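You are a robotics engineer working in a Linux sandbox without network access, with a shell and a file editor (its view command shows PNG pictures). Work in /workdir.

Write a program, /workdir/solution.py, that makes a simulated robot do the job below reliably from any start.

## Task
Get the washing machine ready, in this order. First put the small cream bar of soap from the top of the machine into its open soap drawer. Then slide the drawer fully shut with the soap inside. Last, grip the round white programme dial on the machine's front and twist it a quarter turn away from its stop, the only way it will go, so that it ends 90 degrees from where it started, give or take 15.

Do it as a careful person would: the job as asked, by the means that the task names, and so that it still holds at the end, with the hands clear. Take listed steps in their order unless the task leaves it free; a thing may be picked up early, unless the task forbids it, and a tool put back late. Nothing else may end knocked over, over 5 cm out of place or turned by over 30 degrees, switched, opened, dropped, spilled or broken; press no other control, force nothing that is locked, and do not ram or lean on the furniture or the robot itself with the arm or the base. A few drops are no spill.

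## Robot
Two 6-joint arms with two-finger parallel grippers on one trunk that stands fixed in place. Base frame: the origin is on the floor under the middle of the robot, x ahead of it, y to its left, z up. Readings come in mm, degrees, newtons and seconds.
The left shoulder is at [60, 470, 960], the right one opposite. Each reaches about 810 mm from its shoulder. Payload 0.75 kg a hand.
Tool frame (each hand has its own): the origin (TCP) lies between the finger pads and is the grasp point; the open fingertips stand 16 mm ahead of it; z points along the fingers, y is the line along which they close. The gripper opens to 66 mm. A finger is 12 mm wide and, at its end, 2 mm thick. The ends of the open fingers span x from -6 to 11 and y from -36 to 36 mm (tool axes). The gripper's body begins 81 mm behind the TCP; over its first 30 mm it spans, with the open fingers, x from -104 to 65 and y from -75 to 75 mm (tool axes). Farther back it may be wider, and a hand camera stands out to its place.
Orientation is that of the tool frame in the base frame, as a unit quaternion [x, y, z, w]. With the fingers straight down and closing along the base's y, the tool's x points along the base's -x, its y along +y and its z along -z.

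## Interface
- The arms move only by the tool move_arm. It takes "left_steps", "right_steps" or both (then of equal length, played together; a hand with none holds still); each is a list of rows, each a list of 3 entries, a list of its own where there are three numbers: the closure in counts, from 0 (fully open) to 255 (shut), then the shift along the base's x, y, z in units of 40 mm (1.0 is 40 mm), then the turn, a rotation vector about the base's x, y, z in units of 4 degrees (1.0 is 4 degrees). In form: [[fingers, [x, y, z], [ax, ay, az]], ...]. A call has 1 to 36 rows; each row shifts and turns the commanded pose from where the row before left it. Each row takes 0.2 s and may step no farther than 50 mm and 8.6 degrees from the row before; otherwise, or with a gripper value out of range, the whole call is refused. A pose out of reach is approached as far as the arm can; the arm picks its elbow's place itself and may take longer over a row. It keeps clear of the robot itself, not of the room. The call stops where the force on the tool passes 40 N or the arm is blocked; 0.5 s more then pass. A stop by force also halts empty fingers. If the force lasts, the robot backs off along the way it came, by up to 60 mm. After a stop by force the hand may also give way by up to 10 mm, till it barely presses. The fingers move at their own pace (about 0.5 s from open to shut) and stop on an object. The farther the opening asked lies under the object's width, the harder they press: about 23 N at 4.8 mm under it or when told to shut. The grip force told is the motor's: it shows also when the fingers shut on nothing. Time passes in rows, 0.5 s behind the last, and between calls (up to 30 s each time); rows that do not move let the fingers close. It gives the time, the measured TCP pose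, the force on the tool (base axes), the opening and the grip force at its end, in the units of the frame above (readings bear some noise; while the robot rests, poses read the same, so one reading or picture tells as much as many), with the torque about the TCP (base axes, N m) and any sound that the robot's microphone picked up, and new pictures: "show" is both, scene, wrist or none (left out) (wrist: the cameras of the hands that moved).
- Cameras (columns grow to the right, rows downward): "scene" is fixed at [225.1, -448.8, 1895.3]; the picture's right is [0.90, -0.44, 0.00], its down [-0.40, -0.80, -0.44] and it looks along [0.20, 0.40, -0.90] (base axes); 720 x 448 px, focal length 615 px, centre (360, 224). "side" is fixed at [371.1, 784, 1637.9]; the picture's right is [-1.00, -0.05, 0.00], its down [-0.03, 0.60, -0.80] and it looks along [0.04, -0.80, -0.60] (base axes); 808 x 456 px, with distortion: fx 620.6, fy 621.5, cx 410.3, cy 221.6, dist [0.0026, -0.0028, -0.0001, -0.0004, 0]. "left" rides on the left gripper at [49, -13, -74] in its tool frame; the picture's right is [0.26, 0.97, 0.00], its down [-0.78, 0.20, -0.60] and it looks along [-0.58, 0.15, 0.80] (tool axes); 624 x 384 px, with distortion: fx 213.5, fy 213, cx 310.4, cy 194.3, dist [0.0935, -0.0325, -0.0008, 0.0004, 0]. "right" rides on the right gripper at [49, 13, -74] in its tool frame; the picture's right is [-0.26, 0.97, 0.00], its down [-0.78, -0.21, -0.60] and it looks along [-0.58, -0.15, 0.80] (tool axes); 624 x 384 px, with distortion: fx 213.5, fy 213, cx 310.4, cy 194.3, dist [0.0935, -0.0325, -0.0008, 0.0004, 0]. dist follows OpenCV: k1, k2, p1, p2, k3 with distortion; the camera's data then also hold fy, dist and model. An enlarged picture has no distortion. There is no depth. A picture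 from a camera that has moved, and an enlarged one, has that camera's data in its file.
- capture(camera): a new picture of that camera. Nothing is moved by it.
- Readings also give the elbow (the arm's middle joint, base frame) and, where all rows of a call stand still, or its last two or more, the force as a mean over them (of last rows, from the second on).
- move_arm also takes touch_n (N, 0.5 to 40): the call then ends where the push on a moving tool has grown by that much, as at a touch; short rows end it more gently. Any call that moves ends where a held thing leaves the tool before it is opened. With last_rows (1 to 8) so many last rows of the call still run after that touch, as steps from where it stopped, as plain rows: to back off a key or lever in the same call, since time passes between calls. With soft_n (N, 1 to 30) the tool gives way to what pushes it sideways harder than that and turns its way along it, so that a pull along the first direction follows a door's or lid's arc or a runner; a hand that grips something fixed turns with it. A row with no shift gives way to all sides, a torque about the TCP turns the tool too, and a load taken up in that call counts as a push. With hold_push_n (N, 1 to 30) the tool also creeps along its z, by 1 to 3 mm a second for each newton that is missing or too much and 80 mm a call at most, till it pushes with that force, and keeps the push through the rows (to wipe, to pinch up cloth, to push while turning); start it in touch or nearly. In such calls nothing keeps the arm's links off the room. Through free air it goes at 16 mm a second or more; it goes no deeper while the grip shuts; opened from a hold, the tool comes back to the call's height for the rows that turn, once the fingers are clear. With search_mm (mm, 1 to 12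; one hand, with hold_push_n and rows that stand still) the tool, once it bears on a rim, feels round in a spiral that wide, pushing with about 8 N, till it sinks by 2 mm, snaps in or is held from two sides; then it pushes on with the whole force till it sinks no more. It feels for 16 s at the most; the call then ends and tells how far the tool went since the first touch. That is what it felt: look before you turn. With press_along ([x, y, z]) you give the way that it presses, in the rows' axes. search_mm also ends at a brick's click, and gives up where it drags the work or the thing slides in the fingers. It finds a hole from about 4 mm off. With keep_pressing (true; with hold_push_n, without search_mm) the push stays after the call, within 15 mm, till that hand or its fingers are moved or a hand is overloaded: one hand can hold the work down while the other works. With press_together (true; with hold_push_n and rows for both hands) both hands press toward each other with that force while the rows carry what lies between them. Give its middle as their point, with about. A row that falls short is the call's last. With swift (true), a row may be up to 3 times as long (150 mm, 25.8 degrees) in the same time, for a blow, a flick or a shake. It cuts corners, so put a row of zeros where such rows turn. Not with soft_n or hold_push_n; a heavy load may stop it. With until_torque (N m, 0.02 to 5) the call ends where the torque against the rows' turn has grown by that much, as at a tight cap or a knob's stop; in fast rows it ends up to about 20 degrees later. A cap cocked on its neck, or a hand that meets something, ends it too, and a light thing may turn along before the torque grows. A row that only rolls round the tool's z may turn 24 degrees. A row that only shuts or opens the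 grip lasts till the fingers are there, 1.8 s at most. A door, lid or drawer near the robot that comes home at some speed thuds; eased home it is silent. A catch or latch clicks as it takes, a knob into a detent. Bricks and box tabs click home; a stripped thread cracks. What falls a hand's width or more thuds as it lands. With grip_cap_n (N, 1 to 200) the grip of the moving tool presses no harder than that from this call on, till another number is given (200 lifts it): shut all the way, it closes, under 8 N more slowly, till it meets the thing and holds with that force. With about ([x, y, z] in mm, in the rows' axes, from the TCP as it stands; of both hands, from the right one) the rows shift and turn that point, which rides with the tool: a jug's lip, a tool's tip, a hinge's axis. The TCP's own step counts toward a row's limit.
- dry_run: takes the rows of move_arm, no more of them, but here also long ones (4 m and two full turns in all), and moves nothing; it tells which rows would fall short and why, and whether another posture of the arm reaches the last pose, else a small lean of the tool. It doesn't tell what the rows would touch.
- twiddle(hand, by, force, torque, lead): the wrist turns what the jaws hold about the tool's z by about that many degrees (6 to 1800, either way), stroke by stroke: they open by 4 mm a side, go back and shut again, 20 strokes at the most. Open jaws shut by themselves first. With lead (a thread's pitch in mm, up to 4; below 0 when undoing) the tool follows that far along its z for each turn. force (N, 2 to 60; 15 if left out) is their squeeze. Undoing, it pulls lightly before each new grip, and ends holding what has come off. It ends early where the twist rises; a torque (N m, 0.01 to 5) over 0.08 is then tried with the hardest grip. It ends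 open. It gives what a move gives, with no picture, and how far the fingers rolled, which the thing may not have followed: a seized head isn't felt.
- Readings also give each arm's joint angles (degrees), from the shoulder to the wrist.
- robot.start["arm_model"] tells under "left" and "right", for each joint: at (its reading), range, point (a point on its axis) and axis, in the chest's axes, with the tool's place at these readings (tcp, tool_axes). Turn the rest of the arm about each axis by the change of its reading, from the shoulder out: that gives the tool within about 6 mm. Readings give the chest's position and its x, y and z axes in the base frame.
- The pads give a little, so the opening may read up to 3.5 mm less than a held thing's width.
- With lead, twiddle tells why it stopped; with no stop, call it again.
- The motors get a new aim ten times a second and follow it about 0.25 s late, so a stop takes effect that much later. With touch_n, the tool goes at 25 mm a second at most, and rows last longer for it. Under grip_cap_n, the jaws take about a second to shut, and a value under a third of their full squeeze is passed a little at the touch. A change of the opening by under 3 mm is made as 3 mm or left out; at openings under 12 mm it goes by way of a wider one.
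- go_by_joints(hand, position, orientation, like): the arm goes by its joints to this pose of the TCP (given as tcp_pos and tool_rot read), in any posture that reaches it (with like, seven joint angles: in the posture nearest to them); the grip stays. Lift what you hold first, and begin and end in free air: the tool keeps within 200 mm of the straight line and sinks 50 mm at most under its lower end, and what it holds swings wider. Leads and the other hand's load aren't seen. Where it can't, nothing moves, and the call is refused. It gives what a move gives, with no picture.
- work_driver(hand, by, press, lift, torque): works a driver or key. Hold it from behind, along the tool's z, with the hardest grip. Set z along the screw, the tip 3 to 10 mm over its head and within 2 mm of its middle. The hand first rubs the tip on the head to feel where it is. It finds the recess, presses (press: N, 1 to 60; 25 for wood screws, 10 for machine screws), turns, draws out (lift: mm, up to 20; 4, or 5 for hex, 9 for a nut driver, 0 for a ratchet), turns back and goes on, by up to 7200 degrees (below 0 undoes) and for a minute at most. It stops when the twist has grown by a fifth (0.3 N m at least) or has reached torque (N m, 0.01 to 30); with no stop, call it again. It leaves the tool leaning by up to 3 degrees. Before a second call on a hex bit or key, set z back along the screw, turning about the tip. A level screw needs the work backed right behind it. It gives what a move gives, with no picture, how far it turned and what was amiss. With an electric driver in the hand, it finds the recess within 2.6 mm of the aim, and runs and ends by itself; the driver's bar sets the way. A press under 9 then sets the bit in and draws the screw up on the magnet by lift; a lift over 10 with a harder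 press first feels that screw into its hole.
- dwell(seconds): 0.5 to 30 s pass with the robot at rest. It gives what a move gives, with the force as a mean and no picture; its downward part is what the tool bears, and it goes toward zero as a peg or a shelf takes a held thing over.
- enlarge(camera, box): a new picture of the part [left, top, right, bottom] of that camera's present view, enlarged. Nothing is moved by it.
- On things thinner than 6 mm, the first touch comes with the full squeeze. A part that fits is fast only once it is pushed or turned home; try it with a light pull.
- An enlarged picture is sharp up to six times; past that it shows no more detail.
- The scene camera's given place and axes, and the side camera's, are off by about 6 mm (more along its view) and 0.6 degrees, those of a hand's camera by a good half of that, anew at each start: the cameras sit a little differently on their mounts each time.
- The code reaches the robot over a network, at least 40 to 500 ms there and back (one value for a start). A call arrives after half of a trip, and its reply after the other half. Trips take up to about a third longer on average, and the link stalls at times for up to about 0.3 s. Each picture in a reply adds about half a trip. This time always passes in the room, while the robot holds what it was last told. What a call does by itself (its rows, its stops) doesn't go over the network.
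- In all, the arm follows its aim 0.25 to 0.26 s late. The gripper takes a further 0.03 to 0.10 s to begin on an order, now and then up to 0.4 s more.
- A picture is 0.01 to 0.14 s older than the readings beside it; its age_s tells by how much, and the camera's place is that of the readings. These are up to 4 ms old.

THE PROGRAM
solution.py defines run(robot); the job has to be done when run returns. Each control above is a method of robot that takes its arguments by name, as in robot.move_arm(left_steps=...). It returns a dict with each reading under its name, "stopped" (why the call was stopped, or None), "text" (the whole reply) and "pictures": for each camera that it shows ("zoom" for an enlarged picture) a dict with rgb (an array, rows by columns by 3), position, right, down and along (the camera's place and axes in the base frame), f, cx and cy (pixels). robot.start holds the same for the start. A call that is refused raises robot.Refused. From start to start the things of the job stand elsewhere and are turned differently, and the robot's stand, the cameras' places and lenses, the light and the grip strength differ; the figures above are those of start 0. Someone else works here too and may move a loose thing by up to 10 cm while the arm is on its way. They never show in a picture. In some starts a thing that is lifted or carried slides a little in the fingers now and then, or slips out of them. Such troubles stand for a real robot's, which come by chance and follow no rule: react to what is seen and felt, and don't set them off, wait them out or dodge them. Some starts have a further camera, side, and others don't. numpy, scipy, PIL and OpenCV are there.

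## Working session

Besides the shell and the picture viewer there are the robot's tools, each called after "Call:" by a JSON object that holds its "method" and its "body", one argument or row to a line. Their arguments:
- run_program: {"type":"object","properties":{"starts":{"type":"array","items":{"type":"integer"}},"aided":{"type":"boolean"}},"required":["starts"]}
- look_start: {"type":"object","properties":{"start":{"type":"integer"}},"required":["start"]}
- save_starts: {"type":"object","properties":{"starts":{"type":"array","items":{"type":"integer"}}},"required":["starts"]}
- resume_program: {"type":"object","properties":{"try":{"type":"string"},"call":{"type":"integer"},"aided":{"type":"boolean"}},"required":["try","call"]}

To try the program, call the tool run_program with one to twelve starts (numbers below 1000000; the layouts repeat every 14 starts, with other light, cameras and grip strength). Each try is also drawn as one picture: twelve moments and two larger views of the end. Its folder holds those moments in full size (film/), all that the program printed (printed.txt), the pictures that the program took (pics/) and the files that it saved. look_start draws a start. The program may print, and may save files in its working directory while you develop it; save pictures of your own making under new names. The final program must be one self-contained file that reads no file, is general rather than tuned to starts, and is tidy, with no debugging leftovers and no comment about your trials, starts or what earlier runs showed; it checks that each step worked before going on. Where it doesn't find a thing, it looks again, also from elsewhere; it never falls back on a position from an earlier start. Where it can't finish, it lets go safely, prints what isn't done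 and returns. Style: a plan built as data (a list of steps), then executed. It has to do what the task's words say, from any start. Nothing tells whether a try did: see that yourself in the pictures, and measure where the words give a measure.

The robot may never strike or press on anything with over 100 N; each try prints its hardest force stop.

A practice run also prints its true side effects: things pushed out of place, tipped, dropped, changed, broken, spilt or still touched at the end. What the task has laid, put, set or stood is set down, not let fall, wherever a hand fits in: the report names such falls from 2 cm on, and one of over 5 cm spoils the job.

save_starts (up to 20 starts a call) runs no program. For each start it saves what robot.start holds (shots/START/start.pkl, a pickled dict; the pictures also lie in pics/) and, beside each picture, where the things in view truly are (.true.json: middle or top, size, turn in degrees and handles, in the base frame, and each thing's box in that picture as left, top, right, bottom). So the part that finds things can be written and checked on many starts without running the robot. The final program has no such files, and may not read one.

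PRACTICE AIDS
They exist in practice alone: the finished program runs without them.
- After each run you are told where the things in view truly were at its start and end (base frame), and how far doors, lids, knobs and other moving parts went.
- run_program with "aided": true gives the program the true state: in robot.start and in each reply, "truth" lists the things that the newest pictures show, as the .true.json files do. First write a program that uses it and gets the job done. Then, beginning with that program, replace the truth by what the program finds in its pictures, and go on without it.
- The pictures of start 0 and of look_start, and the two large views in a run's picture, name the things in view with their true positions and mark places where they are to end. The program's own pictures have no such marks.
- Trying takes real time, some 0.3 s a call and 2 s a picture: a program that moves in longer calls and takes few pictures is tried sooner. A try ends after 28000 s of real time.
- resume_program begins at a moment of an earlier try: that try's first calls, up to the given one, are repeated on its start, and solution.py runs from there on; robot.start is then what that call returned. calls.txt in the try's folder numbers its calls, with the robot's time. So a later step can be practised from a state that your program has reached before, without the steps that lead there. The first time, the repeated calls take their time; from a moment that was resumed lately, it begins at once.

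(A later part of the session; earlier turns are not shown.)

```bash
cd /workdir && wc -l solution.py && sed -n 1,420p solution.py
```

```text
1380 solution.py
"""Gets a washing machine ready: soap into its drawer, drawer shut, programme dial turned by a quarter.

The right arm does the work. Outlines of the machine and the soap are fitted to the pictures; that gives their places
and, before each touch, the hand's true pose. PLAN, at the end, lists the steps and the check for each.
"""
from collections import Counter
from functools import cached_property
from typing import Callable, NamedTuple

import cv2
import numpy as np
from scipy.spatial.transform import Rotation


# ---------------------------------------------------------------- geometry

def turn(degrees):
    """Rotation matrix (or matrices) of a rotation vector in degrees."""
    return Rotation.from_rotvec(np.array(degrees, float), degrees=True).as_matrix()


def turn_of(matrix):
    return Rotation.from_matrix(matrix).as_rotvec(degrees=True)


def frame(position=(0, 0, 0), axes=np.eye(3)):
    """Homogeneous pose(s) from a position and a rotation matrix."""
    position, axes = np.asarray(position, float), np.asarray(axes, float)
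    pose = np.zeros(np.broadcast_shapes(position.shape[:-1], axes.shape[:-2]) + (4, 4))
    pose[..., :3, :3], pose[..., :3, 3], pose[..., 3, 3] = axes, position, 1.0
    return pose


def nudge(x):
    """Pose(s) from six numbers: a shift in mm and a rotation vector in degrees."""
    x = np.asarray(x, float)
    return frame(x[..., :3], turn(x[..., 3:6]))


def apply(pose, points):
    return np.asarray(points, float) @ np.swapaxes(pose[..., :3, :3], -1, -2) + (
        pose[..., None, :3, 3] if np.ndim(points) > 1 else pose[..., :3, 3])


def unit(v):
    v = np.asarray(v, float)
    return v / np.maximum(np.linalg.norm(v, axis=-1, keepdims=True), 1e-9)


def wrap(angle, period=360.0):
    return (angle + period / 2) % period - period / 2


def behind_boxes(eye, points, boxes):
    """Which points are hidden from the eye by axis-aligned boxes (low, high)."""
    hidden = np.zeros(len(points), bool)
    way = points - eye
    way = np.where(np.abs(way) < 1e-9, 1e-9, way)
    for low, high in boxes:
        a, b = (np.array(low) - eye) / way, (np.array(high) - eye) / way
        enter, leave = np.minimum(a, b).max(1), np.maximum(a, b).min(1)
        hidden |= (enter < leave) & (leave > 0) & (enter < 1)
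    return hidden


# ---------------------------------------------------------------- pictures

class View:
    """A picture, its lens and the pose of its camera. Its edges are those of one shade: white or blue."""

    BINS = 12

    def __init__(self, picture, shade="white", masked=None):
        self.shade = shade
        self.picture, self.rgb = picture, np.ascontiguousarray(picture["rgb"])
        self.height, self.width = self.rgb.shape[:2]
        self.pose = frame(picture["position"], np.column_stack([picture[k] for k in ("right", "down", "along")]))
        self.focal = np.array([picture["f"], picture.get("fy", picture["f"])], float)
        self.centre = np.array([picture["cx"], picture["cy"]], float) - 0.5
        self.dist = np.array(picture.get("dist", np.zeros(5)), float)
        self.masked = np.zeros((self.height, self.width), bool) if masked is None else masked

    @cached_property
    def blue(self):
        """The same picture with edges between blue and yellow: cream stands out from white there, and shadows don't."""
        return View(self.picture, "blue", self.masked)

    def pixels(self, points):
        """Pixels of points given in the camera's frame; far outside if it can't see them."""
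        xy = points[..., :2] / np.maximum(points[..., 2:], 1e-3)
        r2 = (xy ** 2).sum(-1, keepdims=True)
        if self.dist.any():
            k1, k2, p1, p2, k3 = self.dist[:5]
            x, y, s = xy[..., :1], xy[..., 1:], np.minimum(r2, 3.0)
            xy = xy * (1 + s * (k1 + s * (k2 + s * k3))) + np.concatenate(
                [2 * p1 * x * y + p2 * (s + 2 * x * x), p1 * (s + 2 * y * y) + 2 * p2 * x * y], -1)
        return np.where((points[..., 2:] > 5) & (r2 < 9), xy * self.focal + self.centre, -1e4)

    def project(self, points, pose=None):
        return self.pixels(apply(np.linalg.inv(self.pose if pose is None else pose), points))

    def rays(self, pixels):
        """Directions in the camera's frame."""
        lens = np.array([[self.focal[0], 0, self.centre[0]], [0, self.focal[1], self.centre[1]], [0, 0, 1]])
        xy = cv2.undistortPoints(np.asarray(pixels, float).reshape(-1, 1, 2), lens, self.dist)[:, 0]
        return np.column_stack([xy, np.ones(len(xy))])

    def on_plane(self, pixels, axis, value, pose=None):
        pose = self.pose if pose is None else pose
        ways = self.rays(pixels) @ pose[:3, :3].T
        return pose[:3, 3] + ways * ((value - pose[axis, 3]) / ways[:, axis])[:, None]

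    def index(self, pixels, margin=2):
        """Rows, columns and usability of pixels."""
        u, v = np.rint(pixels[..., 0]).astype(int), np.rint(pixels[..., 1]).astype(int)
        inside = (u >= margin) & (u < self.width - margin) & (v >= margin) & (v < self.height - margin)
        u, v = np.where(inside, u, 0), np.where(inside, v, 0)
        return v, u, inside & ~self.masked[v, u]

    def glare(self, pixels):
        """The share of the usable ones among these pixels that lie in overexposed white."""
        rows, columns, usable = self.index(pixels)
        white = cv2.erode(self.rgb.min(2), np.ones((5, 5), np.uint8)) > 240
        return (white[rows, columns] & usable).sum() / max(usable.sum(), 1)

    @cached_property
    def slope(self):
        """Gradient of the shade, in units of its noise."""
        rgb = self.rgb.astype(np.float32)
        if self.shade == "white":
            shade = cv2.GaussianBlur(np.log(rgb @ np.float32([0.15, 0.3, 0.55]) + 25), (0, 0), 0.8)
        else:
            shade = cv2.GaussianBlur(np.log(rgb + 25) @ np.float32([-0.75, -0.25, 1]), (0, 0), 1.2)
        slope = np.dstack([cv2.Scharr(shade, cv2.CV_32F, 1, 0), cv2.Scharr(shade, cv2.CV_32F, 0, 1)]) / 32
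        return slope / max(float(np.percentile(np.linalg.norm(slope, axis=2), 35)), 0.0015)

    @cached_property
    def edge_distance(self):
        """For each direction, the distance to the nearest edge that runs that way."""
        gx, gy = (np.clip(self.slope[..., k] * 50, -3e4, 3e4).astype(np.int16) for k in (0, 1))
        edges = cv2.Canny(gx, gy, 130, 230, L2gradient=True) > 0
        _, labels, stats, _ = cv2.connectedComponentsWithStats(edges.astype(np.uint8))
        edges &= (stats[:, cv2.CC_STAT_AREA] >= 8)[labels] & ~self.masked
        angle = np.degrees(np.arctan2(self.slope[..., 1], self.slope[..., 0]))
        return np.stack([
            cv2.distanceTransform((~(edges & (np.abs(wrap(angle - k * 180 / self.BINS, 180)) < 17))).astype(np.uint8),
                                  cv2.DIST_L2, 3) for k in range(self.BINS)]).clip(0, 200)


def sample(image, pixels):
    pixels = np.asarray(pixels, np.float32)
    return cv2.remap(image, pixels[..., 0], pixels[..., 1], cv2.INTER_LINEAR, borderMode=cv2.BORDER_REPLICATE)


# ---------------------------------------------------------------- fitting outlines to pictures

def line(a, b, bright=(0, 0, 0), pitch=8.0):
    """Samples of an edge. Each row: point, direction, and the side that is brighter (zero if unknown)."""
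    a, b = np.array(a, float), np.array(b, float)
    count = max(2, int(round(np.linalg.norm(b - a) / pitch)))
    points = a + (b - a) * ((np.arange(count) + 0.5) / count)[:, None]
    return np.stack([points, np.tile(unit(b - a), (count, 1)), np.tile(np.array(bright, float), (count, 1))], 1)


def loop(corners, inward=0, trim=0.0, pitch=8.0):
    """Samples of a polygon's sides; inward is 1 if its inside is brighter, -1 if darker."""
    corners = np.array(corners, float)
    return np.concatenate([
        line(a + unit(b - a) * trim, b - unit(b - a) * trim, inward * unit(corners.mean(0) - (a + b) / 2), pitch)
        for a, b in zip(corners, np.roll(corners, -1, 0))])


def ring(middle, axis, radius, inward=0, count=36):
    """Samples of a circle round one of the frame's axes."""
    angle = np.arange(count) * 2 * np.pi / count
    out = np.roll(np.column_stack([0 * angle, np.cos(angle), np.sin(angle)]), axis, 1)
    return np.stack([middle + radius * out, np.cross(np.eye(3)[axis], out), -inward * out], 1)


def trace(view, outline, poses):
    """Pixels and image normals of an outline for pose(s) of it in the camera's frame."""
    here = view.pixels(apply(poses, outline[:, 0]))
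    way = unit(view.pixels(apply(poses, outline[:, 0] + 0.5 * outline[:, 1])) - here)
    return here, np.stack([-way[..., 1], way[..., 0]], -1)


def resemblance(view, outline, poses, reach):
    """How near the outline lies to edges of its own direction, from 0 to 1, for each pose."""
    here, normal = trace(view, outline, poses)
    v, u, usable = view.index(here)
    bins = np.rint(np.arctan2(normal[..., 1], normal[..., 0]) / np.pi * view.BINS).astype(int) % view.BINS
    near = np.exp(-0.5 * (view.edge_distance[bins, v, u] / reach) ** 2)
    return np.where(usable, near, 0.3).mean(-1)


def match(view, outline, pose, reach):
    """For each sample, the nearest good edge across it: pixel, normal and weight."""
    here, normal = trace(view, outline, pose)
    side = ((view.pixels(apply(pose, outline[:, 0] + 0.5 * outline[:, 2])) - here) * normal).sum(1)
    steps = np.arange(-reach - 1, reach + 1.01, 0.5)
    probes = here[:, None] + normal[:, None] * steps[:, None]
    slope = sample(view.slope, probes)
    across = (slope * normal[:, None]).sum(2)
    across = np.where((np.abs(side) > 1e-6)[:, None], across * np.sign(side)[:, None], np.abs(across))
    before, peak, after = across[:, :-2], across[:, 1:-1], across[:, 2:]
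    good = (peak >= before) & (peak > after) & (peak > 2.2) & (peak > 0.85 * np.linalg.norm(slope[:, 1:-1], axis=2))
    good &= view.index(probes[:, 1:-1])[2]
    strength = np.where(good, np.abs(peak) / (np.abs(peak) + 6), 0)
    rows, best = np.arange(len(here)), (strength * np.exp(-0.5 * (steps[1:-1] / (0.7 * reach)) ** 2)).argmax(1)
    a, b, c = before[rows, best], peak[rows, best], after[rows, best]
    offset = steps[1:-1][best] + 0.25 * np.clip((a - c) / np.minimum(a - 2 * b + c, -1e-6), -1, 1)
    return here + normal * offset[:, None], normal, strength[rows, best]


class Fit(NamedTuple):
    x: np.ndarray
    pose: np.ndarray
    support: float
    count: int
    merit: float


def settle(view, outline_for, pose_of, x, spread, reaches):
    """Draws an outline onto the edges near it. pose_of(x) is its pose in the camera's frame; x ~ N(0, spread)."""
    x, spread = np.array(x, float), np.array(spread, float)
    outline = outline_for(pose_of(x))
    if len(outline) < 6:
        return Fit(x, pose_of(x), 0.0, 0, -np.inf)
    probes = np.vstack([np.zeros(len(x)), np.diag(spread * 1e-3)])
    for reach in reaches:
        edge, normal, weight = match(view, outline, pose_of(x), reach)
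        for _ in range(3):
            miss = ((view.pixels(apply(pose_of(x + probes), outline[:, 0])) - edge) * normal).sum(-1)
            slopes = (miss[1:] - miss[0]).T * 1e3
            firm = 0.5 * weight / (1 + (miss[0] / max(0.35 * reach, 0.8)) ** 2) ** 2
            x = x - spread * np.linalg.solve(slopes.T @ (slopes * firm[:, None]) + np.eye(len(x)),
                                             slopes.T @ (miss[0] * firm) + x / spread)
    pose = pose_of(x)
    outline = outline_for(pose)
    if len(outline) < 6:
        return Fit(x, pose, 0.0, 0, -np.inf)
    here = trace(view, outline, pose)[0]
    edge, _, weight = match(view, outline, pose, reaches[-1])
    usable = view.index(here)[2]
    hits = (usable * (weight > 0) * np.exp(-(((edge - here) ** 2).sum(1) / reaches[-1] ** 2))).sum()
    merit = hits - 0.3 * usable.sum() - 0.5 * ((x / spread) ** 2).sum()
    return Fit(x, pose, hits / max(usable.sum(), 1), int(usable.sum()), merit)


def search(view, outline_for, pose_of, spread, reach, groups=None, tries=8, fine=1.5):
    """The best fit of an outline: rough guesses are ranked, and the best few are settled.

    The guesses come in groups, each of which shows the camera about the same outline."""
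    spread = np.array(spread, float)
    if groups is None:
        groups = [np.vstack([0 * spread, np.random.default_rng(0).normal(size=(3000, len(spread))) * spread])]
    scores = []
    for guesses in groups:
        outline = outline_for(pose_of(guesses.mean(0)))
        outline = outline[::max(1, len(outline) // 130)]
        for part in np.array_split(guesses, 1 + len(guesses) // 2000):
            scores.append(resemblance(view, outline, pose_of(part), 0.6 * reach) if len(outline) else 0 * part[:, 0])
    reaches = np.r_[np.geomspace(max(reach, fine), fine, 6), fine]
    best = np.concatenate(groups)[np.argsort(-np.concatenate(scores))[:tries]]
    fits = [settle(view, outline_for, pose_of, guess, spread, reaches) for guess in best]
    return max(fits, key=lambda fit: fit.merit)


# ---------------------------------------------------------------- shapes
# Machine frame: origin on the floor under the dial's pivot, x into the machine, y to the left, z up (mm).

TOP_Z, TOP_DEPTH, TOP_Y = 850.0, 590.0, (-304.5, 295.0)
RIM_Z, FLOOR_Z = 816.0, 741.0
TRAY_WALLS = ((94.7, 98.5, 816.3), (135.8, 139.4, 814.5), (179.7, 183.3, 814.5), (265.7, 269.5, 816.3))
WIDE_BAY_Y = (TRAY_WALLS[2][1], TRAY_WALLS[3][0])
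PANEL_Y, PANEL_Z, PANEL_THICK, TRAY_FRONT = (79.5, 289.3), (733.3, 824.3), 18.2, 22.3
HANDLE_Y, HANDLE_Z, HANDLE_OUT = (124.3, 245.8), 767.0, 26.6
DIAL_Z, DIAL_OUT, DIAL_RADIUS = 776.0, 21.0, 20.5
SOAP_HALF = np.array([37.5, 24.0, 10.0])
CUP_RADIUS, CUP_HEIGHT = 37.0, 110.0
FULL_GAP = 66.0


def drawer_front_outline(slide):
    front, back, low, high = -slide, PANEL_THICK - slide, *PANEL_Z
    (right, left), lip = PANEL_Y, -slide - HANDLE_OUT
    parts = [line([front, right + 6, high], [front, left - 6, high], (1, 0, 0)),
             line([back, right + 6, high], [back, left - 6, high], (-1, 0, 0)),
             line([front, right + 6, low], [front, left - 6, low], (0, 0, 1), 12),
             line([lip, HANDLE_Y[0] + 3, HANDLE_Z], [lip, HANDLE_Y[1] - 3, HANDLE_Z], (1, 0, 0), 5),
             line([front, HANDLE_Y[0] + 3, HANDLE_Z], [front, HANDLE_Y[1] - 3, HANDLE_Z], (-1, 0, 0), 5)]
    for y, handle_y, inward in zip(PANEL_Y, HANDLE_Y, (1, -1)):
        parts += [line([front + 4, y, high], [back - 4, y, high], (0, inward, 0), 3),
                  line([front, y, high - 8], [front, y, low + 8]), line([back, y, high - 8], [back, y, low + 8]),
                  line([lip + 3, handle_y, HANDLE_Z], [front - 3, handle_y, HANDLE_Z], (0, inward, 0), 5)]
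    if slide > 50:
        wall = TRAY_FRONT - slide
        parts.append(line([wall, TRAY_WALLS[0][0] + 12, RIM_Z], [wall, TRAY_WALLS[3][1] - 12, RIM_Z], (-1, 0, 0)))
    return np.concatenate(parts)


def tray_outline(slide):
    """The tray's long walls, which look the same wherever the drawer stands."""
    if slide < 50:
        return np.zeros((0, 3, 3))
    return np.concatenate([line([TRAY_FRONT - slide + 12, y, z], [15, y, z], (0, inward, 0))
                           for a, b, z in TRAY_WALLS for y, inward in ((a, 1), (b, -1))])


def dial_outline():
    return ring([-DIAL_OUT, 0, DIAL_Z], 0, DIAL_RADIUS, -1)


def body_outline():
    (right, left), z = TOP_Y, TOP_Z - 1.7
    display = [[-0.7, y, h] for y, h in ((-279, 781.7), (-130.6, 781.7), (-130.6, 811.6), (-279, 811.6))]
    return np.concatenate([
        line([0.8, right + 8, z], [0.8, left - 8, z], pitch=12),
        line([8, left, z], [TOP_DEPTH - 8, left, z], (0, -1, 0), 20),
        line([8, right, z], [TOP_DEPTH - 8, right, z], (0, 1, 0), 20),
        line([TOP_DEPTH, right + 8, z], [TOP_DEPTH, left - 8, z], (-1, 0, 0), 30),
        line([-0.7, 73.2, 733], [-0.7, 73.2, 819]), loop(display, -1, 2), dial_outline()])


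def fixed_outline(slide):
    return np.concatenate([body_outline(), tray_outline(slide)])


def machine_boxes(slide):
    """The machine's solid parts, a little shrunk, for telling what is hidden."""
    panel = np.array([[-slide, PANEL_THICK - slide], PANEL_Y, PANEL_Z]).T
    handle = np.array([[-slide - HANDLE_OUT, -slide], HANDLE_Y, [HANDLE_Z - 20.6, HANDLE_Z]]).T
    boxes = [([2.3, TOP_Y[0] + 1.5, 830], [TOP_DEPTH - 1.5, TOP_Y[1] - 1.5, TOP_Z - 2.2]),
             ([3.3, TOP_Y[0] + 2.5, 0], [TOP_DEPTH - 2.5, 72, 830]),
             (panel[0] + 0.6, panel[1] - 0.6),
             (handle[0] + 0.6, handle[1] - [0, 0.6, 0.6]),
             ([TRAY_FRONT - slide, TRAY_WALLS[0][0], FLOOR_Z - 3], [30, TRAY_WALLS[3][1], FLOOR_Z - 0.6]),
             ([0.6 - DIAL_OUT, -17, DIAL_Z - 17], [0, 17, DIAL_Z + 17])]
    return boxes + [([TRAY_FRONT - slide, a + 0.3, FLOOR_Z], [30, b - 0.3, z - 0.6]) for a, b, z in TRAY_WALLS]


def machine_in_view(slide, outline=None):
    """A function that gives the samples of the machine that a camera can see."""
    outline = np.concatenate([fixed_outline(slide), drawer_front_outline(slide)]) if outline is None else outline
    boxes = machine_boxes(slide)
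    return lambda pose: outline[~behind_boxes(np.linalg.inv(pose)[:3, 3], outline[:, 0], boxes)]


def soap_silhouette(pose):
    """Samples of the soap's silhouette, for its pose in the camera's frame."""
    eye, parts, inset = np.linalg.inv(pose)[:3, 3], [], SOAP_HALF - 0.5
    for along in range(3):
        i, j = (along + 1) % 3, (along + 2) % 3
        for si in (-1, 1):
            for sj in (-1, 1):
                if (si * eye[i] > SOAP_HALF[i]) != (sj * eye[j] > SOAP_HALF[j]):
                    outward, half = np.zeros(3), np.zeros(3)
                    outward[[i, j]], half[along] = (si, sj), SOAP_HALF[along] - 3.5
                    middle = outward * inset
                    foreshortened = np.linalg.norm(np.cross(unit(half), unit(middle - eye)))
                    parts.append(line(middle - half, middle + half, unit(outward), 2.5 / max(foreshortened, 0.1)))
    return np.concatenate(parts) if parts else np.zeros((0, 3, 3))


def soap_corners():
    return np.array([[x, y, z] for x in (-1, 1) for y in (-1, 1) for z in (-1, 1)]) * SOAP_HALF


def finger_outline(gap):
    """Edges of both fingers that the hand's camera sees against the background (tool frame)."""
    parts, half = [], gap / 2 + 0.6
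    for s in (1, -1):
        tip, shoulder = np.array([8.0, s * (half + 2.4), 16]), np.array([18.1, s * (half + 22.8), -33])
        pad, root = np.array([-1.9, s * half, 16]), np.array([-25.5, s * (half + 6.4), -50])
        parts += [line(tip + 0.03 * (shoulder - tip), tip + 0.55 * (shoulder - tip), (1, 0.5 * s, 0), 2),
                  line(pad + 0.04 * (root - pad), pad + 0.8 * (root - pad), (-0.1, -s, 0), 3),
                  line([7, s * half, 16], pad + [1, 0, 0], (0, -s, 0.5), 1.3)]
    return np.concatenate(parts)


def cover(view, points, *pixels):
    """The pixels inside the hull of some points, given in the camera's frame, and of further pixels."""
    points[:, 2] = np.maximum(points[:, 2], 0.36 * np.linalg.norm(points[:, :2], axis=1))
    mask = np.zeros((view.height, view.width), np.uint8)
    cv2.fillConvexPoly(mask, cv2.convexHull(np.vstack([view.pixels(points), *pixels]).astype(np.int32)), 1)
    return cv2.dilate(mask, np.ones((5, 5), np.uint8)) > 0


def finger_mask(view, mount, gap):
    """The pixels that the fingers may cover."""
    corners = np.array([(10, -1, 17), (10, 4, 17), (-3, -1, 17), (-3, 4, 17),
                        (22, 1, -33), (22, 25, -33), (-20, 1, -33), (-20, 25, -33),
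                        (22, 3, -45), (22, 28, -45), (-27, 3, -58), (0, 28, -58)]) + [0, gap / 2, 0]
    return np.any([cover(view, apply(np.linalg.inv(mount), corners * [1, side, 1]), [column, view.height])
                   for side, column in ((1, view.width), (-1, 0))], 0)


# Balls that hold the hand and what it grips: x, y, z and radius (tool frame).
HAND_BALLS = np.array([(3, 33, 5, 13), (3, -33, 5, 13), (0, 42, -42, 26), (0, -42, -42, 26), (0, 56, -98, 28),
                       (0, -56, -98, 28), (0, 0, -100, 42), (-82, 0, -103, 36), (46, 10, -90, 28), (0, 0, -150, 46),
                       (0, 0, -200, 52), (-10, 0, 15, 30), (-32, 0, 36, 30)], float)


def clearance(pose, obstacles):
    """The least distance between the hand and the things that stand on the machine."""
    if not len(obstacles):
        return np.inf
    balls = apply(pose, HAND_BALLS[:, :3])
    beside = np.linalg.norm(balls[:, None, :2] - obstacles[:, :2], axis=2) - obstacles[:, 2]
    above = np.maximum(balls[:, 2:] - TOP_Z - CUP_HEIGHT - 10, 0)
    return float((np.hypot(np.maximum(beside, 0), above) - HAND_BALLS[:, 3:]).min())


# ---------------------------------------------------------------- the arm

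class Trouble(Exception):
    """A step can't be done as planned."""


def lean(heading, pitch, roll=0.0, spin=0.0):
```

```bash
cd /workdir && sed -n 420,900p solution.py
```

```text
def lean(heading, pitch, roll=0.0, spin=0.0):
    """Tool axes: fingers down, pitched forward along a heading, rolled about it, and spun about themselves."""
    return (turn([0, 0, heading]) @ turn([roll, 0, 0]) @ turn([0, -pitch, 0]) @ np.diag([-1.0, 1, -1])
            @ turn([0, 0, spin]))


def blend(a, b, share):
    """The pose that lies a share of the way from a to b."""
    return frame(a[:3, 3] + share * (b[:3, 3] - a[:3, 3]), turn(share * turn_of(b[:3, :3] @ a[:3, :3].T)) @ a[:3, :3])


def apart(a, b):
    return np.linalg.norm(a[:3, 3] - b[:3, 3]), np.linalg.norm(turn_of(a[:3, :3] @ b[:3, :3].T))


class Arm:
    """One arm. Its joints stick within a band round their aim, so each aim leads its joint by that band."""

    BAND = np.array([0.2, 1.3, 0.5, 0.25, 0.3, 0.25])

    def __init__(self, robot, side):
        self.robot, self.side, self.reply, self.closure = robot, side, robot.start, 0
        model = robot.start["arm_model"][side]
        self.used = [k for k, axis in enumerate(model["axis"]) if np.any(axis)]
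        chest = frame(robot.start["chest position"], np.array(robot.start["chest axes"], float).T)
        self.axes = unit(np.array(model["axis"], float)[self.used]) @ chest[:3, :3].T
        self.points = apply(chest, np.array(model["point"], float)[self.used])
        self.rest, self.range = np.array(model["at"], float)[self.used], np.array(model["range"], float)[self.used]
        self.rest_pose = chest @ frame(model["tcp"], Rotation.from_matrix(np.array(model["tool_axes"]).T).as_matrix())
        self.shoulder = self.points[1]
        self.wrist_back = float(np.linalg.norm(self.rest_pose[:3, 3] - self.points[4]))
        self.aim, self.band = self.joints, self.BAND.copy()
        plumb = frame(self.read_pose[:3, 3], lean(0, 0))
        if apart(plumb, self.read_pose)[1] < 4:
            self.aim = self.solve(plumb, self.joints)
        self.middle, self.way = np.zeros(6), np.zeros(6)

    def reading(self, name):
        return np.array(self.reply[f"{self.side}_{name}"], float)

    @property
    def joints(self):
        return self.reading("joint angles")[self.used]

    @property
    def read_pose(self):
        return frame(self.reading("tcp_pos"), Rotation.from_quat(self.reading("tool_rot")).as_matrix())

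    @property
    def gap(self):
        return float(self.reading("finger_gap"))

    def chain(self, joints):
        """The tool's pose and its Jacobian (mm and degrees per degree)."""
        pose, axes, points = np.eye(4), [], []
        for axis, point, rotation in zip(self.axes, self.points, turn(self.axes * (joints - self.rest)[:, None])):
            axes.append(pose[:3, :3] @ axis)
            points.append(apply(pose, point))
            pose = pose @ frame(point - rotation @ point, rotation)
        pose = pose @ self.rest_pose
        return pose, np.vstack([np.radians(np.cross(axes, pose[:3, 3] - np.array(points))).T, np.array(axes).T])

    def solve(self, pose, seed):
        """Joint angles for a pose, near the seed; None if there are none."""
        joints, scale = np.array(seed, float), np.array([1, 1, 1, 4, 4, 4.0])
        for _ in range(60):
            now, jacobian = self.chain(joints)
            miss = np.r_[pose[:3, 3] - now[:3, 3], turn_of(pose[:3, :3] @ now[:3, :3].T)] * scale
            if np.abs(miss).max() < 0.02:
                return joints
            jacobian = jacobian * scale[:, None]
            step = np.linalg.solve(jacobian.T @ jacobian + 1e-3 * np.eye(6), jacobian.T @ miss)
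            joints += step * min(1.0, 20 / np.abs(step).max())
            joints[2] = max(joints[2], 15.0)
        return None

    def posture(self, pose):
        """The elbow-up posture for a pose with the wrist bent its usual way, or None."""
        wrist = pose[:3, 3] - self.wrist_back * pose[:3, 2] - self.shoulder
        bearing = np.degrees(np.arctan2(wrist[1], wrist[0])) * np.sign(self.axes[0][2])
        for swivel in (0, -70, 70):
            joints = self.solve(pose, [bearing, 20, 90, swivel, 50, 0])
            if joints is not None:
                if joints[4] < 0:
                    joints[3:] = joints[3] + 180, -joints[4], joints[5] + 180
                joints[3:] = wrap(joints[3:])
                return joints if self.allows(joints) else None
        return None

    def allows(self, joints, margin=4.0):
        return bool(np.all((joints > self.range[:, 0] + margin) & (joints < self.range[:, 1] - margin)))

    def stretch(self, pose):
        """Distance from the shoulder to the wrist."""
        return float(np.linalg.norm(pose[:3, 3] - self.wrist_back * pose[:3, 2] - self.shoulder))

    def send(self, rows, **options):
        self.reply = self.robot.move_arm(**{f"{self.side}_steps": rows}, **options)
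        return self.reply

    def wait(self, rows=1):
        self.send([[self.closure, [0, 0, 0], [0, 0, 0]]] * rows)

    def set_gap(self, gap):
        self.closure = int(np.clip(round(255 * (1 - gap / FULL_GAP)), 0, 255))
        self.wait(3)

    def inch(self, shift):
        """Moves the aim by one short shift in the base frame."""
        self.send([[self.closure, (shift / 40).tolist(), [0, 0, 0]]])
        if self.reply["stopped"]:
            self.restart_aim()
        else:
            self.aim = self.solve(frame(shift) @ self.chain(self.aim)[0], self.aim)
        return self.reply

    def relax(self):
        """Takes the aim back to where the joints have got to, so that the hand stops pressing."""
        self.drive([self.joints], touching=True)

    def restart_aim(self):
        self.aim, self.middle, self.way = self.joints, np.zeros(6), np.zeros(6)

    def rows_between(self, a, b, speed):
        """Rows that take the aim from joint angles a to b, and the aim after each."""
        far, turned = apart(self.chain(a)[0], self.chain(b)[0])
        count = int(max(1, np.ceil(far / (0.2 * speed)), np.ceil(max(turned, np.abs(b - a).max()) / 6)))
        while True:
            aims = [a + (b - a) * k / count for k in range(count + 1)]
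            poses = [self.chain(aim)[0] for aim in aims]
            steps = [(q[:3, 3] - p[:3, 3], turn_of(q[:3, :3] @ p[:3, :3].T)) for p, q in zip(poses, poses[1:])]
            if all(np.linalg.norm(shift) < 48 and np.linalg.norm(twist) < 8.4 for shift, twist in steps):
                return [([self.closure, (shift / 40).tolist(), (twist / 4).tolist()], aim)
                        for (shift, twist), aim in zip(steps, aims[1:])]
            count += 1

    def drive(self, postures, speed=120.0, touching=False, **options):
        """Goes through postures, straight in the joints. Returns why it was stopped, or None."""
        here, aim, rows = self.joints, self.aim, []
        before, way = here, np.zeros(6)
        for there in postures:
            way = np.where(np.abs(there - here) > 0.12, np.sign(there - here), 0)
            held = np.clip(aim - here, self.middle - 0.6 * self.band, self.middle + 0.6 * self.band)
            lead = np.where(way != 0, self.middle + way * self.band, held)
            if np.abs(there - here).max() < 12 and np.abs(here + lead - aim).max() > 0.3:
                rows += self.rows_between(aim, here + lead, 240)
                aim = here + lead
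            rows += self.rows_between(aim, there + lead, speed)
            if there is not postures[-1]:
                before = there
            here, aim = there, there + lead
        rows.append(([self.closure, [0, 0, 0], [0, 0, 0]], aim))
        for k in range(0, len(rows), 36):
            self.send([row for row, _ in rows[k:k + 36]], **options)
            self.aim = rows[k:k + 36][-1][1]
            stopped = self.reply["stopped"] or next((key for key in self.reply if "out of reach" in key), None)
            if stopped:
                self.restart_aim()
                return stopped
        if touching:
            self.way = np.zeros(6)
        else:
            self.learn(before, way)
        return None

    def learn(self, before, way):
        """Moves each joint's band so that it explains where the joint came to rest."""
        lag, moved = self.aim - self.joints, (self.joints - before) * way > 0.15
        edge = self.middle + way * self.band
        outside = (lag - edge) * way > 0
        reversed_ = (self.way == -way) & (np.abs(self.joints - before) < 10) & (moved | outside)
        wider = np.where(reversed_, 0.25 * (lag - edge) * way, 0)
        self.band = np.clip(self.band + wider, 0.7 * self.BAND, 1.5 * self.BAND)
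        self.middle = np.where(moved | outside, lag - way * self.band, self.middle).clip(-4, 4)
        self.way = np.where(moved, way, self.way)


# ---------------------------------------------------------------- finding things

def grid(*axes):
    return np.stack(np.meshgrid(*axes, indexing="ij"), -1).reshape(-1, len(axes))


def on_floor(x):
    """Pose(s) from x, y and a heading."""
    x = np.asarray(x, float)
    return frame(x * [1, 1, 0], turn(x[..., 2:] * [0, 0, 1]))


def find_machine(view, tilt=0.6):
    """The machine's place in the base frame and the camera's pose in the machine's frame, or None."""
    middle, spread = np.array([530.0, -170, 0]), [150, 150, 3, 6, 6, 9, tilt, tilt, tilt]

    def pose_of(x):
        return np.linalg.inv(view.pose @ nudge(x[..., 3:])) @ on_floor(middle + x[..., :3])

    guesses = grid(np.arange(-160, 161, 8), np.arange(-240, 241, 8), np.arange(-12, 13, 3), *[[0]] * 6)
    fits = [search(view, machine_in_view(slide), pose_of, spread, 6, [guesses], tries=4) for slide in (170, 130)]
    fit = max(fits, key=lambda fit: fit.merit)
    if fit.support < 0.35 or fit.count < 80:
        return None
    return on_floor(middle + fit.x[:3]), np.linalg.inv(fit.pose)


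def find_slide(view, camera):
    """How far the drawer stands out, or None if too little of its front's outline is seen."""
    pose, best = np.linalg.inv(camera), (0.0, None, 0.0)
    for slide in np.arange(0, 205, 1.0):
        outline = machine_in_view(slide, drawer_front_outline(slide))(pose)
        if len(outline) >= 10:
            here = trace(view, outline, pose)[0]
            edge, _, weight = match(view, outline, pose, 2)
            usable = view.index(here)[2]
            hits = (usable * weight * np.exp(-((edge - here) ** 2).sum(1) / 2)).sum()
            best = max(best, (hits, slide, hits / max(usable.sum(), 1)), key=lambda found: found[0])
    return best[1] if best[2] > 0.15 else None


def on_top(view, camera):
    """The pixels that lie well within the machine's top."""
    small = grid(np.arange(1.5, view.height + 2, 4), np.arange(1.5, view.width + 2, 4))[:, ::-1]
    points = view.on_plane(small, 2, TOP_Z, camera)
    inside = ((points[:, :2] > [3, TOP_Y[0] + 3]) & (points[:, :2] < [TOP_DEPTH - 40, TOP_Y[1] - 3])).all(1)
    inside &= (points - camera[:3, 3]) @ camera[:3, 2] > 0
    inside = cv2.erode(inside.reshape(len(np.unique(small[:, 1])), -1).astype(np.uint8), np.ones((3, 3), np.uint8))
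    return np.kron(inside, np.ones((4, 4), np.uint8))[:view.height, :view.width] > 0


class TopMap:
    """The machine's top as seen from above, made from one picture."""

    CELL = 2.0

    def __init__(self, view, camera, height):
        xs, ys = np.arange(6, TOP_DEPTH - 60, self.CELL), np.arange(TOP_Y[0] + 6, TOP_Y[1] - 6, self.CELL)
        self.points = grid(xs, ys, [TOP_Z + height]).reshape(len(xs), len(ys), 3)
        pixels = view.project(self.points.reshape(-1, 3), camera).reshape(len(xs), len(ys), 2)
        rows, columns, self.seen = view.index(pixels)
        self.seen &= on_top(view, camera)[rows, columns]
        self.colour = np.log(sample(view.rgb, pixels).astype(np.float32) + 8)
        self.edges = sample(np.linalg.norm(view.slope, axis=2), pixels)
        if self.seen.any():
            self.colour -= np.percentile(self.colour[self.seen], 60, axis=0)
        self.vivid = self.seen & (np.ptp(self.colour, axis=2) > 0.42)
        self.dark = self.seen & (self.colour.max(2) < -0.75)

    def grown(self, mask, by):
        return cv2.distanceTransform((~mask).astype(np.uint8), cv2.DIST_L2, 3) <= by / self.CELL


def find_obstacles(view, camera):
    """Coloured things that stand on the machine: x, y and radius of each. A cup's rim tells its place closely."""
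    top, found = TopMap(view, camera, 5), []
    vivid = cv2.morphologyEx(top.vivid.astype(np.uint8), cv2.MORPH_CLOSE, np.ones((5, 5), np.uint8))
    count, labels = cv2.connectedComponents(cv2.morphologyEx(vivid, cv2.MORPH_OPEN, np.ones((5, 5), np.uint8)))
    for label in range(1, count):
        points = top.points[labels == label][:, :2]
        if len(points) * top.CELL ** 2 < 900:
            continue
        away = unit(points.mean(0) - camera[:2, 3])
        depth = points @ away
        foot = points[depth < depth.min() + 60].mean(0)
        rim = search(view, lambda pose: ring([*foot, TOP_Z + CUP_HEIGHT], 2, CUP_RADIUS, -1),
                     lambda x: np.linalg.inv(camera) @ frame(x), [15, 15, 2], 4)
        is_cup = rim.support > 0.55 and rim.count > 16 and np.linalg.norm(rim.x) < 34
        found.append([*(foot + rim.x[:2]), CUP_RADIUS + 2] if is_cup else [*foot, 52.0])
    return np.array(found).reshape(-1, 3)


def merged(*lists):
    """All these obstacles, but none that is known roughly where the same one is known closely."""
    things = np.vstack(lists)
    same = np.linalg.norm(things[:, None, :2] - things[:, :2], axis=2) < 70
    return things[~(same & (things[:, 2] < things[:, 2:])).any(1)]


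def soap_spots(view, camera, most=3):
    """Places on the top (x, y and no heading) where something pale with fine detail lies, the likeliest first."""
    top = TopMap(view, camera, 12)
    plain = top.seen & ~top.grown(top.vivid, 16) & ~top.grown(top.dark, 8)
    reach = np.linalg.norm(top.points - camera[:3, 3], axis=2)
    plain &= reach ** 2 < 5 * view.focal[0] * (camera[2, 3] - TOP_Z)
    detail = np.where(plain, np.clip(top.edges - 3, 0, 10), 0).astype(np.float32)
    detail = cv2.GaussianBlur(detail, (0, 0), 20 / top.CELL)
    spots = []
    while len(spots) < most and detail.max() > 0.25:
        spots.append(top.points[np.unravel_index(detail.argmax(), detail.shape)] * [1, 1, 0])
        detail[np.linalg.norm(top.points[..., :2] - spots[-1][:2], axis=2) < 60] = 0
    return spots


def soap_at(x):
    return frame([0, 0, TOP_Z + SOAP_HALF[2]]) @ on_floor(x)


class Scope(NamedTuple):
    """How far from a guess the soap is sought, how doubtful the camera's pose is, and how much outline has to show."""
    around: float
    turned: float
    height: float
    tilt: float
    support: float


FROM_AFAR = Scope(around=40, turned=90, height=2, tilt=0.5, support=0.58)
FROM_ABOVE = Scope(around=45, turned=90, height=10, tilt=3, support=0.58)
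FROM_NEAR = Scope(around=16, turned=7.5, height=4, tilt=1.2, support=0.42)
AT_HAND = Scope(around=10, turned=7.5, height=2, tilt=0.5, support=0.35)


def fit_soap(view, camera_of, guess, scope):
    """Fits the soap near a guess (x, y, heading) on the top: the fit and the soap's pose.

    camera_of(change) is the camera's pose; the fit's x is the change of its height and tilt."""
    def change_of(x):
        return np.concatenate([0 * x[..., :2], x[..., 3:], 0 * x[..., :1]], -1)

    def pose_of(x):
        return np.linalg.inv(camera_of(change_of(x))) @ soap_at(x[..., :3] + guess)

    steps = np.linspace(-scope.around, scope.around, 25)
    groups = [grid(steps, steps, [turned], [0], [0], [0]) for turned in np.arange(-scope.turned, scope.turned + 1, 7.5)]
    reach = max(3.0, 5 * view.focal[0] / np.linalg.norm(pose_of(np.zeros(6))[:3, 3]))
    fit = search(view.blue, soap_silhouette, pose_of, [60, 60, 500, scope.height, scope.tilt, scope.tilt], reach,
                 groups, tries=12)
    return fit._replace(x=change_of(fit.x)), soap_at(fit.x[:3] + guess)


def fit_held_soap(view, tool, hold, up, shift, tilt):
    """The soap's pose in the fingers, where it may have sunk under its weight; as before if it isn't seen well.

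    The tool's pose is given in the camera's frame."""
    def pose_of(x):
        return tool @ frame(x[..., :3] + x[..., 6:] * up) @ hold @ frame(axes=turn(x[..., 3:6]))

    if view.glare(trace(view, soap_silhouette(tool @ hold), tool @ hold)[0]) > 0.2:
        return hold
    fit = search(view.blue, soap_silhouette, pose_of, [shift, 1, shift, 0.6 * tilt, tilt, 2, 10], 8, tries=16)
    return np.linalg.inv(tool) @ fit.pose if fit.support > 0.6 else hold


def soap_in_tray(view, camera, slide):
    """Tells whether the tray shows the soap's purple print, or a cream patch of about its size."""
    xs, ys = np.arange(TRAY_FRONT - slide + 6, -4, 1.0), np.arange(TRAY_WALLS[0][1] + 2, TRAY_WALLS[3][0] - 2, 1.0)
    if len(xs) < 80:
        return False
    pixels = view.project(grid(xs, ys, [RIM_Z]), camera).reshape(len(xs), len(ys), 2)
    seen = cv2.erode(view.index(pixels)[2].astype(np.uint8), np.ones((7, 7), np.uint8)) > 0
    colour = cv2.GaussianBlur(np.log(sample(view.rgb, pixels).astype(np.float32) + 25), (0, 0), 0.8)
    purple = cv2.morphologyEx(colour @ np.float32([0.6, -1, 0.4]), cv2.MORPH_TOPHAT, np.ones((11, 11), np.uint8))
    yellow = np.where(seen, colour @ np.float32([0.75, 0.25, -1]), np.float32(9))
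    yellow = cv2.morphologyEx(yellow, cv2.MORPH_TOPHAT, np.ones((71, 1), np.uint8))
    cream = cv2.morphologyEx((seen & (yellow > 0.05)).astype(np.uint8), cv2.MORPH_OPEN, np.ones((17, 17), np.uint8))
    patch = cv2.connectedComponentsWithStats(cream)[2][1:, cv2.CC_STAT_AREA].max(initial=0)
    return bool((seen & (purple > 0.06)).sum() > 50 or patch > 1200)


def read_dial(view, camera):
    """The angle of the dial's red pointer, clockwise from the top, or None."""
    fit = search(view, lambda pose: dial_outline(), lambda x: np.linalg.inv(camera) @ frame(x), [0.7, 1.5, 1.5], 4)
    angles, radii = np.radians(np.arange(0, 360, 2.0))[:, None], np.arange(9, 17.5, 1.0)
    points = np.stack([0 * angles * radii - DIAL_OUT, -np.sin(angles) * radii, DIAL_Z + np.cos(angles) * radii], -1)
    pixels = view.pixels(apply(fit.pose, points.reshape(-1, 3))).reshape(len(angles), -1, 2)
    red = np.log(sample(view.rgb, pixels).astype(np.float32) + 15) @ np.float32([1, -1, 0])
    ridge = np.where(view.index(pixels)[2], red - np.maximum(np.roll(red, 9, 0), np.roll(red, -9, 0)), 0).mean(1)
    best = int(ridge.argmax())
    if ridge[best] < 0.08:
        return None
    near = np.arange(-5, 6)
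    return float(wrap(2 * (best + np.average(near, weights=np.maximum(ridge[(best + near) % len(ridge)], 0)))))


# ---------------------------------------------------------------- the hand, in the machine's frame

def back(pose, by):
    """A pose drawn back along its fingers."""
    return pose @ frame([0, 0, -by])


def raised(pose, by):
    return frame([0, 0, by]) @ pose


class Hand:
    """The working hand. Its camera tells how its true pose differs from the one that is read."""

    def __init__(self, robot, arm, machine):
        self.robot, self.arm, self.machine = robot, arm, machine
        self.error = np.zeros(6)
        self.given_mount = np.linalg.inv(Arm(robot, arm.side).read_pose) @ View(robot.start["pictures"][arm.side]).pose
        self.mount, self.mount_fits = self.given_mount, []

    def true(self, read, error=None):
        error = self.error if error is None else error
        read = np.linalg.inv(self.machine) @ read
        return frame(read[:3, 3] + error[..., :3], turn(error[..., 3:]) @ read[:3, :3])

    def as_read(self, pose):
        return self.machine @ frame(pose[:3, 3] - self.error[:3], turn(-self.error[3:]) @ pose[:3, :3])

    @property
    def pose(self):
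        return self.true(self.arm.read_pose)

    def camera(self, view, change=np.zeros(6)):
        return self.true(view.pose @ np.linalg.inv(self.given_mount), self.error + change) @ self.mount

    def look(self):
        """A picture from the hand's camera, with the fingers masked."""
        view = View(self.robot.capture(camera=self.arm.side)["pictures"][self.arm.side])
        if len(self.mount_fits) < 4 and self.arm.gap > FULL_GAP - 3:
            self.calibrate(View(view.picture))
        view.masked = finger_mask(view, self.mount, self.arm.gap)
        return view

    def calibrate(self, view):
        """Finds the camera's true place on the hand from the fingers' outline."""
        outline = finger_outline(self.arm.gap)
        self.mount_fits.append(search(view, lambda pose: outline, lambda x: np.linalg.inv(self.given_mount @ nudge(x)),
                                      [3, 3, 6, 0.2, 0.2, 0.2], 8, tries=10))
        self.mount = np.linalg.inv(max(self.mount_fits, key=lambda fit: fit.merit).pose)

    def locate(self, view, slide, shift=7.0, tilt=2.5, outline=None):
        """Corrects the hand's pose by the machine's edges in a picture. Tells whether they were found."""
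        fit = search(view, machine_in_view(slide, outline), lambda x: np.linalg.inv(self.camera(view, x)),
                     [shift] * 3 + [tilt] * 3, 14, tries=12)
        found = fit.support > 0.42 and fit.count > 40
        if found:
            self.error = self.error + fit.x
        return found

    def posture(self, pose):
        return self.arm.posture(self.as_read(pose))

    def stretch(self, pose):
        return self.arm.stretch(self.as_read(pose))

    def route(self, poses):
        """The poses that the hand passes on its way through these."""
        postures = [self.arm.joints] + [self.posture(pose) for pose in poses]
        if any(posture is None for posture in postures):
            raise Trouble("a pose is out of the arm's reach")
        return [self.true(self.arm.chain(a + share * (b - a))[0])
                for a, b in zip(postures, postures[1:]) for share in np.linspace(0.1, 1, 10)]

    def drive(self, poses, speed, **options):
        postures = [self.posture(pose) for pose in poses]
        if any(posture is None for posture in postures):
            raise Trouble("a pose is out of the arm's reach")
        return self.arm.drive(postures, speed, **options)

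    def go(self, pose, speed=120.0, within=8.0):
        """Goes to a pose in free air, and corrects until the readings are within so many mm of it."""
        stops = 0
        for _ in range(5):
            stopped = self.drive([pose], speed)
            far, turned = apart(self.pose, pose)
            if far <= within and turned <= max(2.0, 0.6 * within):
                return
            stops += bool(stopped)
            speed = min(speed, 60.0) if stopped or far < 40 else speed
            if stops == 3:
                break
        if far > max(12.0, 2 * within) or turned > 10:
            raise Trouble(f"the hand stays {far:.0f} mm short of its place ({stopped or 'not stopped'})")


# ---------------------------------------------------------------- the job

PARKED = {"left": frame([300, 640, 1130], lean(20, 15)), "right": frame([280, -700, 1120], lean(0, 10))}
TOP_LOOKOUTS = [frame([-60, y, 1020], lean(heading, 14)) for y, heading in ((-30, 15), (-170, 10), (40, 45))]
FRONT_LOOKOUTS = [frame([-70, 60, 930], lean(30, 25)), frame([-45, 110, 950], lean(35, 20))]
OVER_TOP = [frame([60, -5, 912], lean(25, 32)), frame([60, 10, 945], lean(60, 32, 0, 180))]
CROSSINGS = [frame([x, y, 935], lean(heading, 33, -5, 180))
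             for x, y, heading in ((10, 100, 65), (-15, 90, 70), (-50, 95, 80), (-80, 110, 85))]
DIAL_TURN = 90.0


class Touch(NamedTuple):
    """A way to go at the soap, with the hand's pose in the soap's frame, and the stroke that it makes from there."""
    kind: str
```

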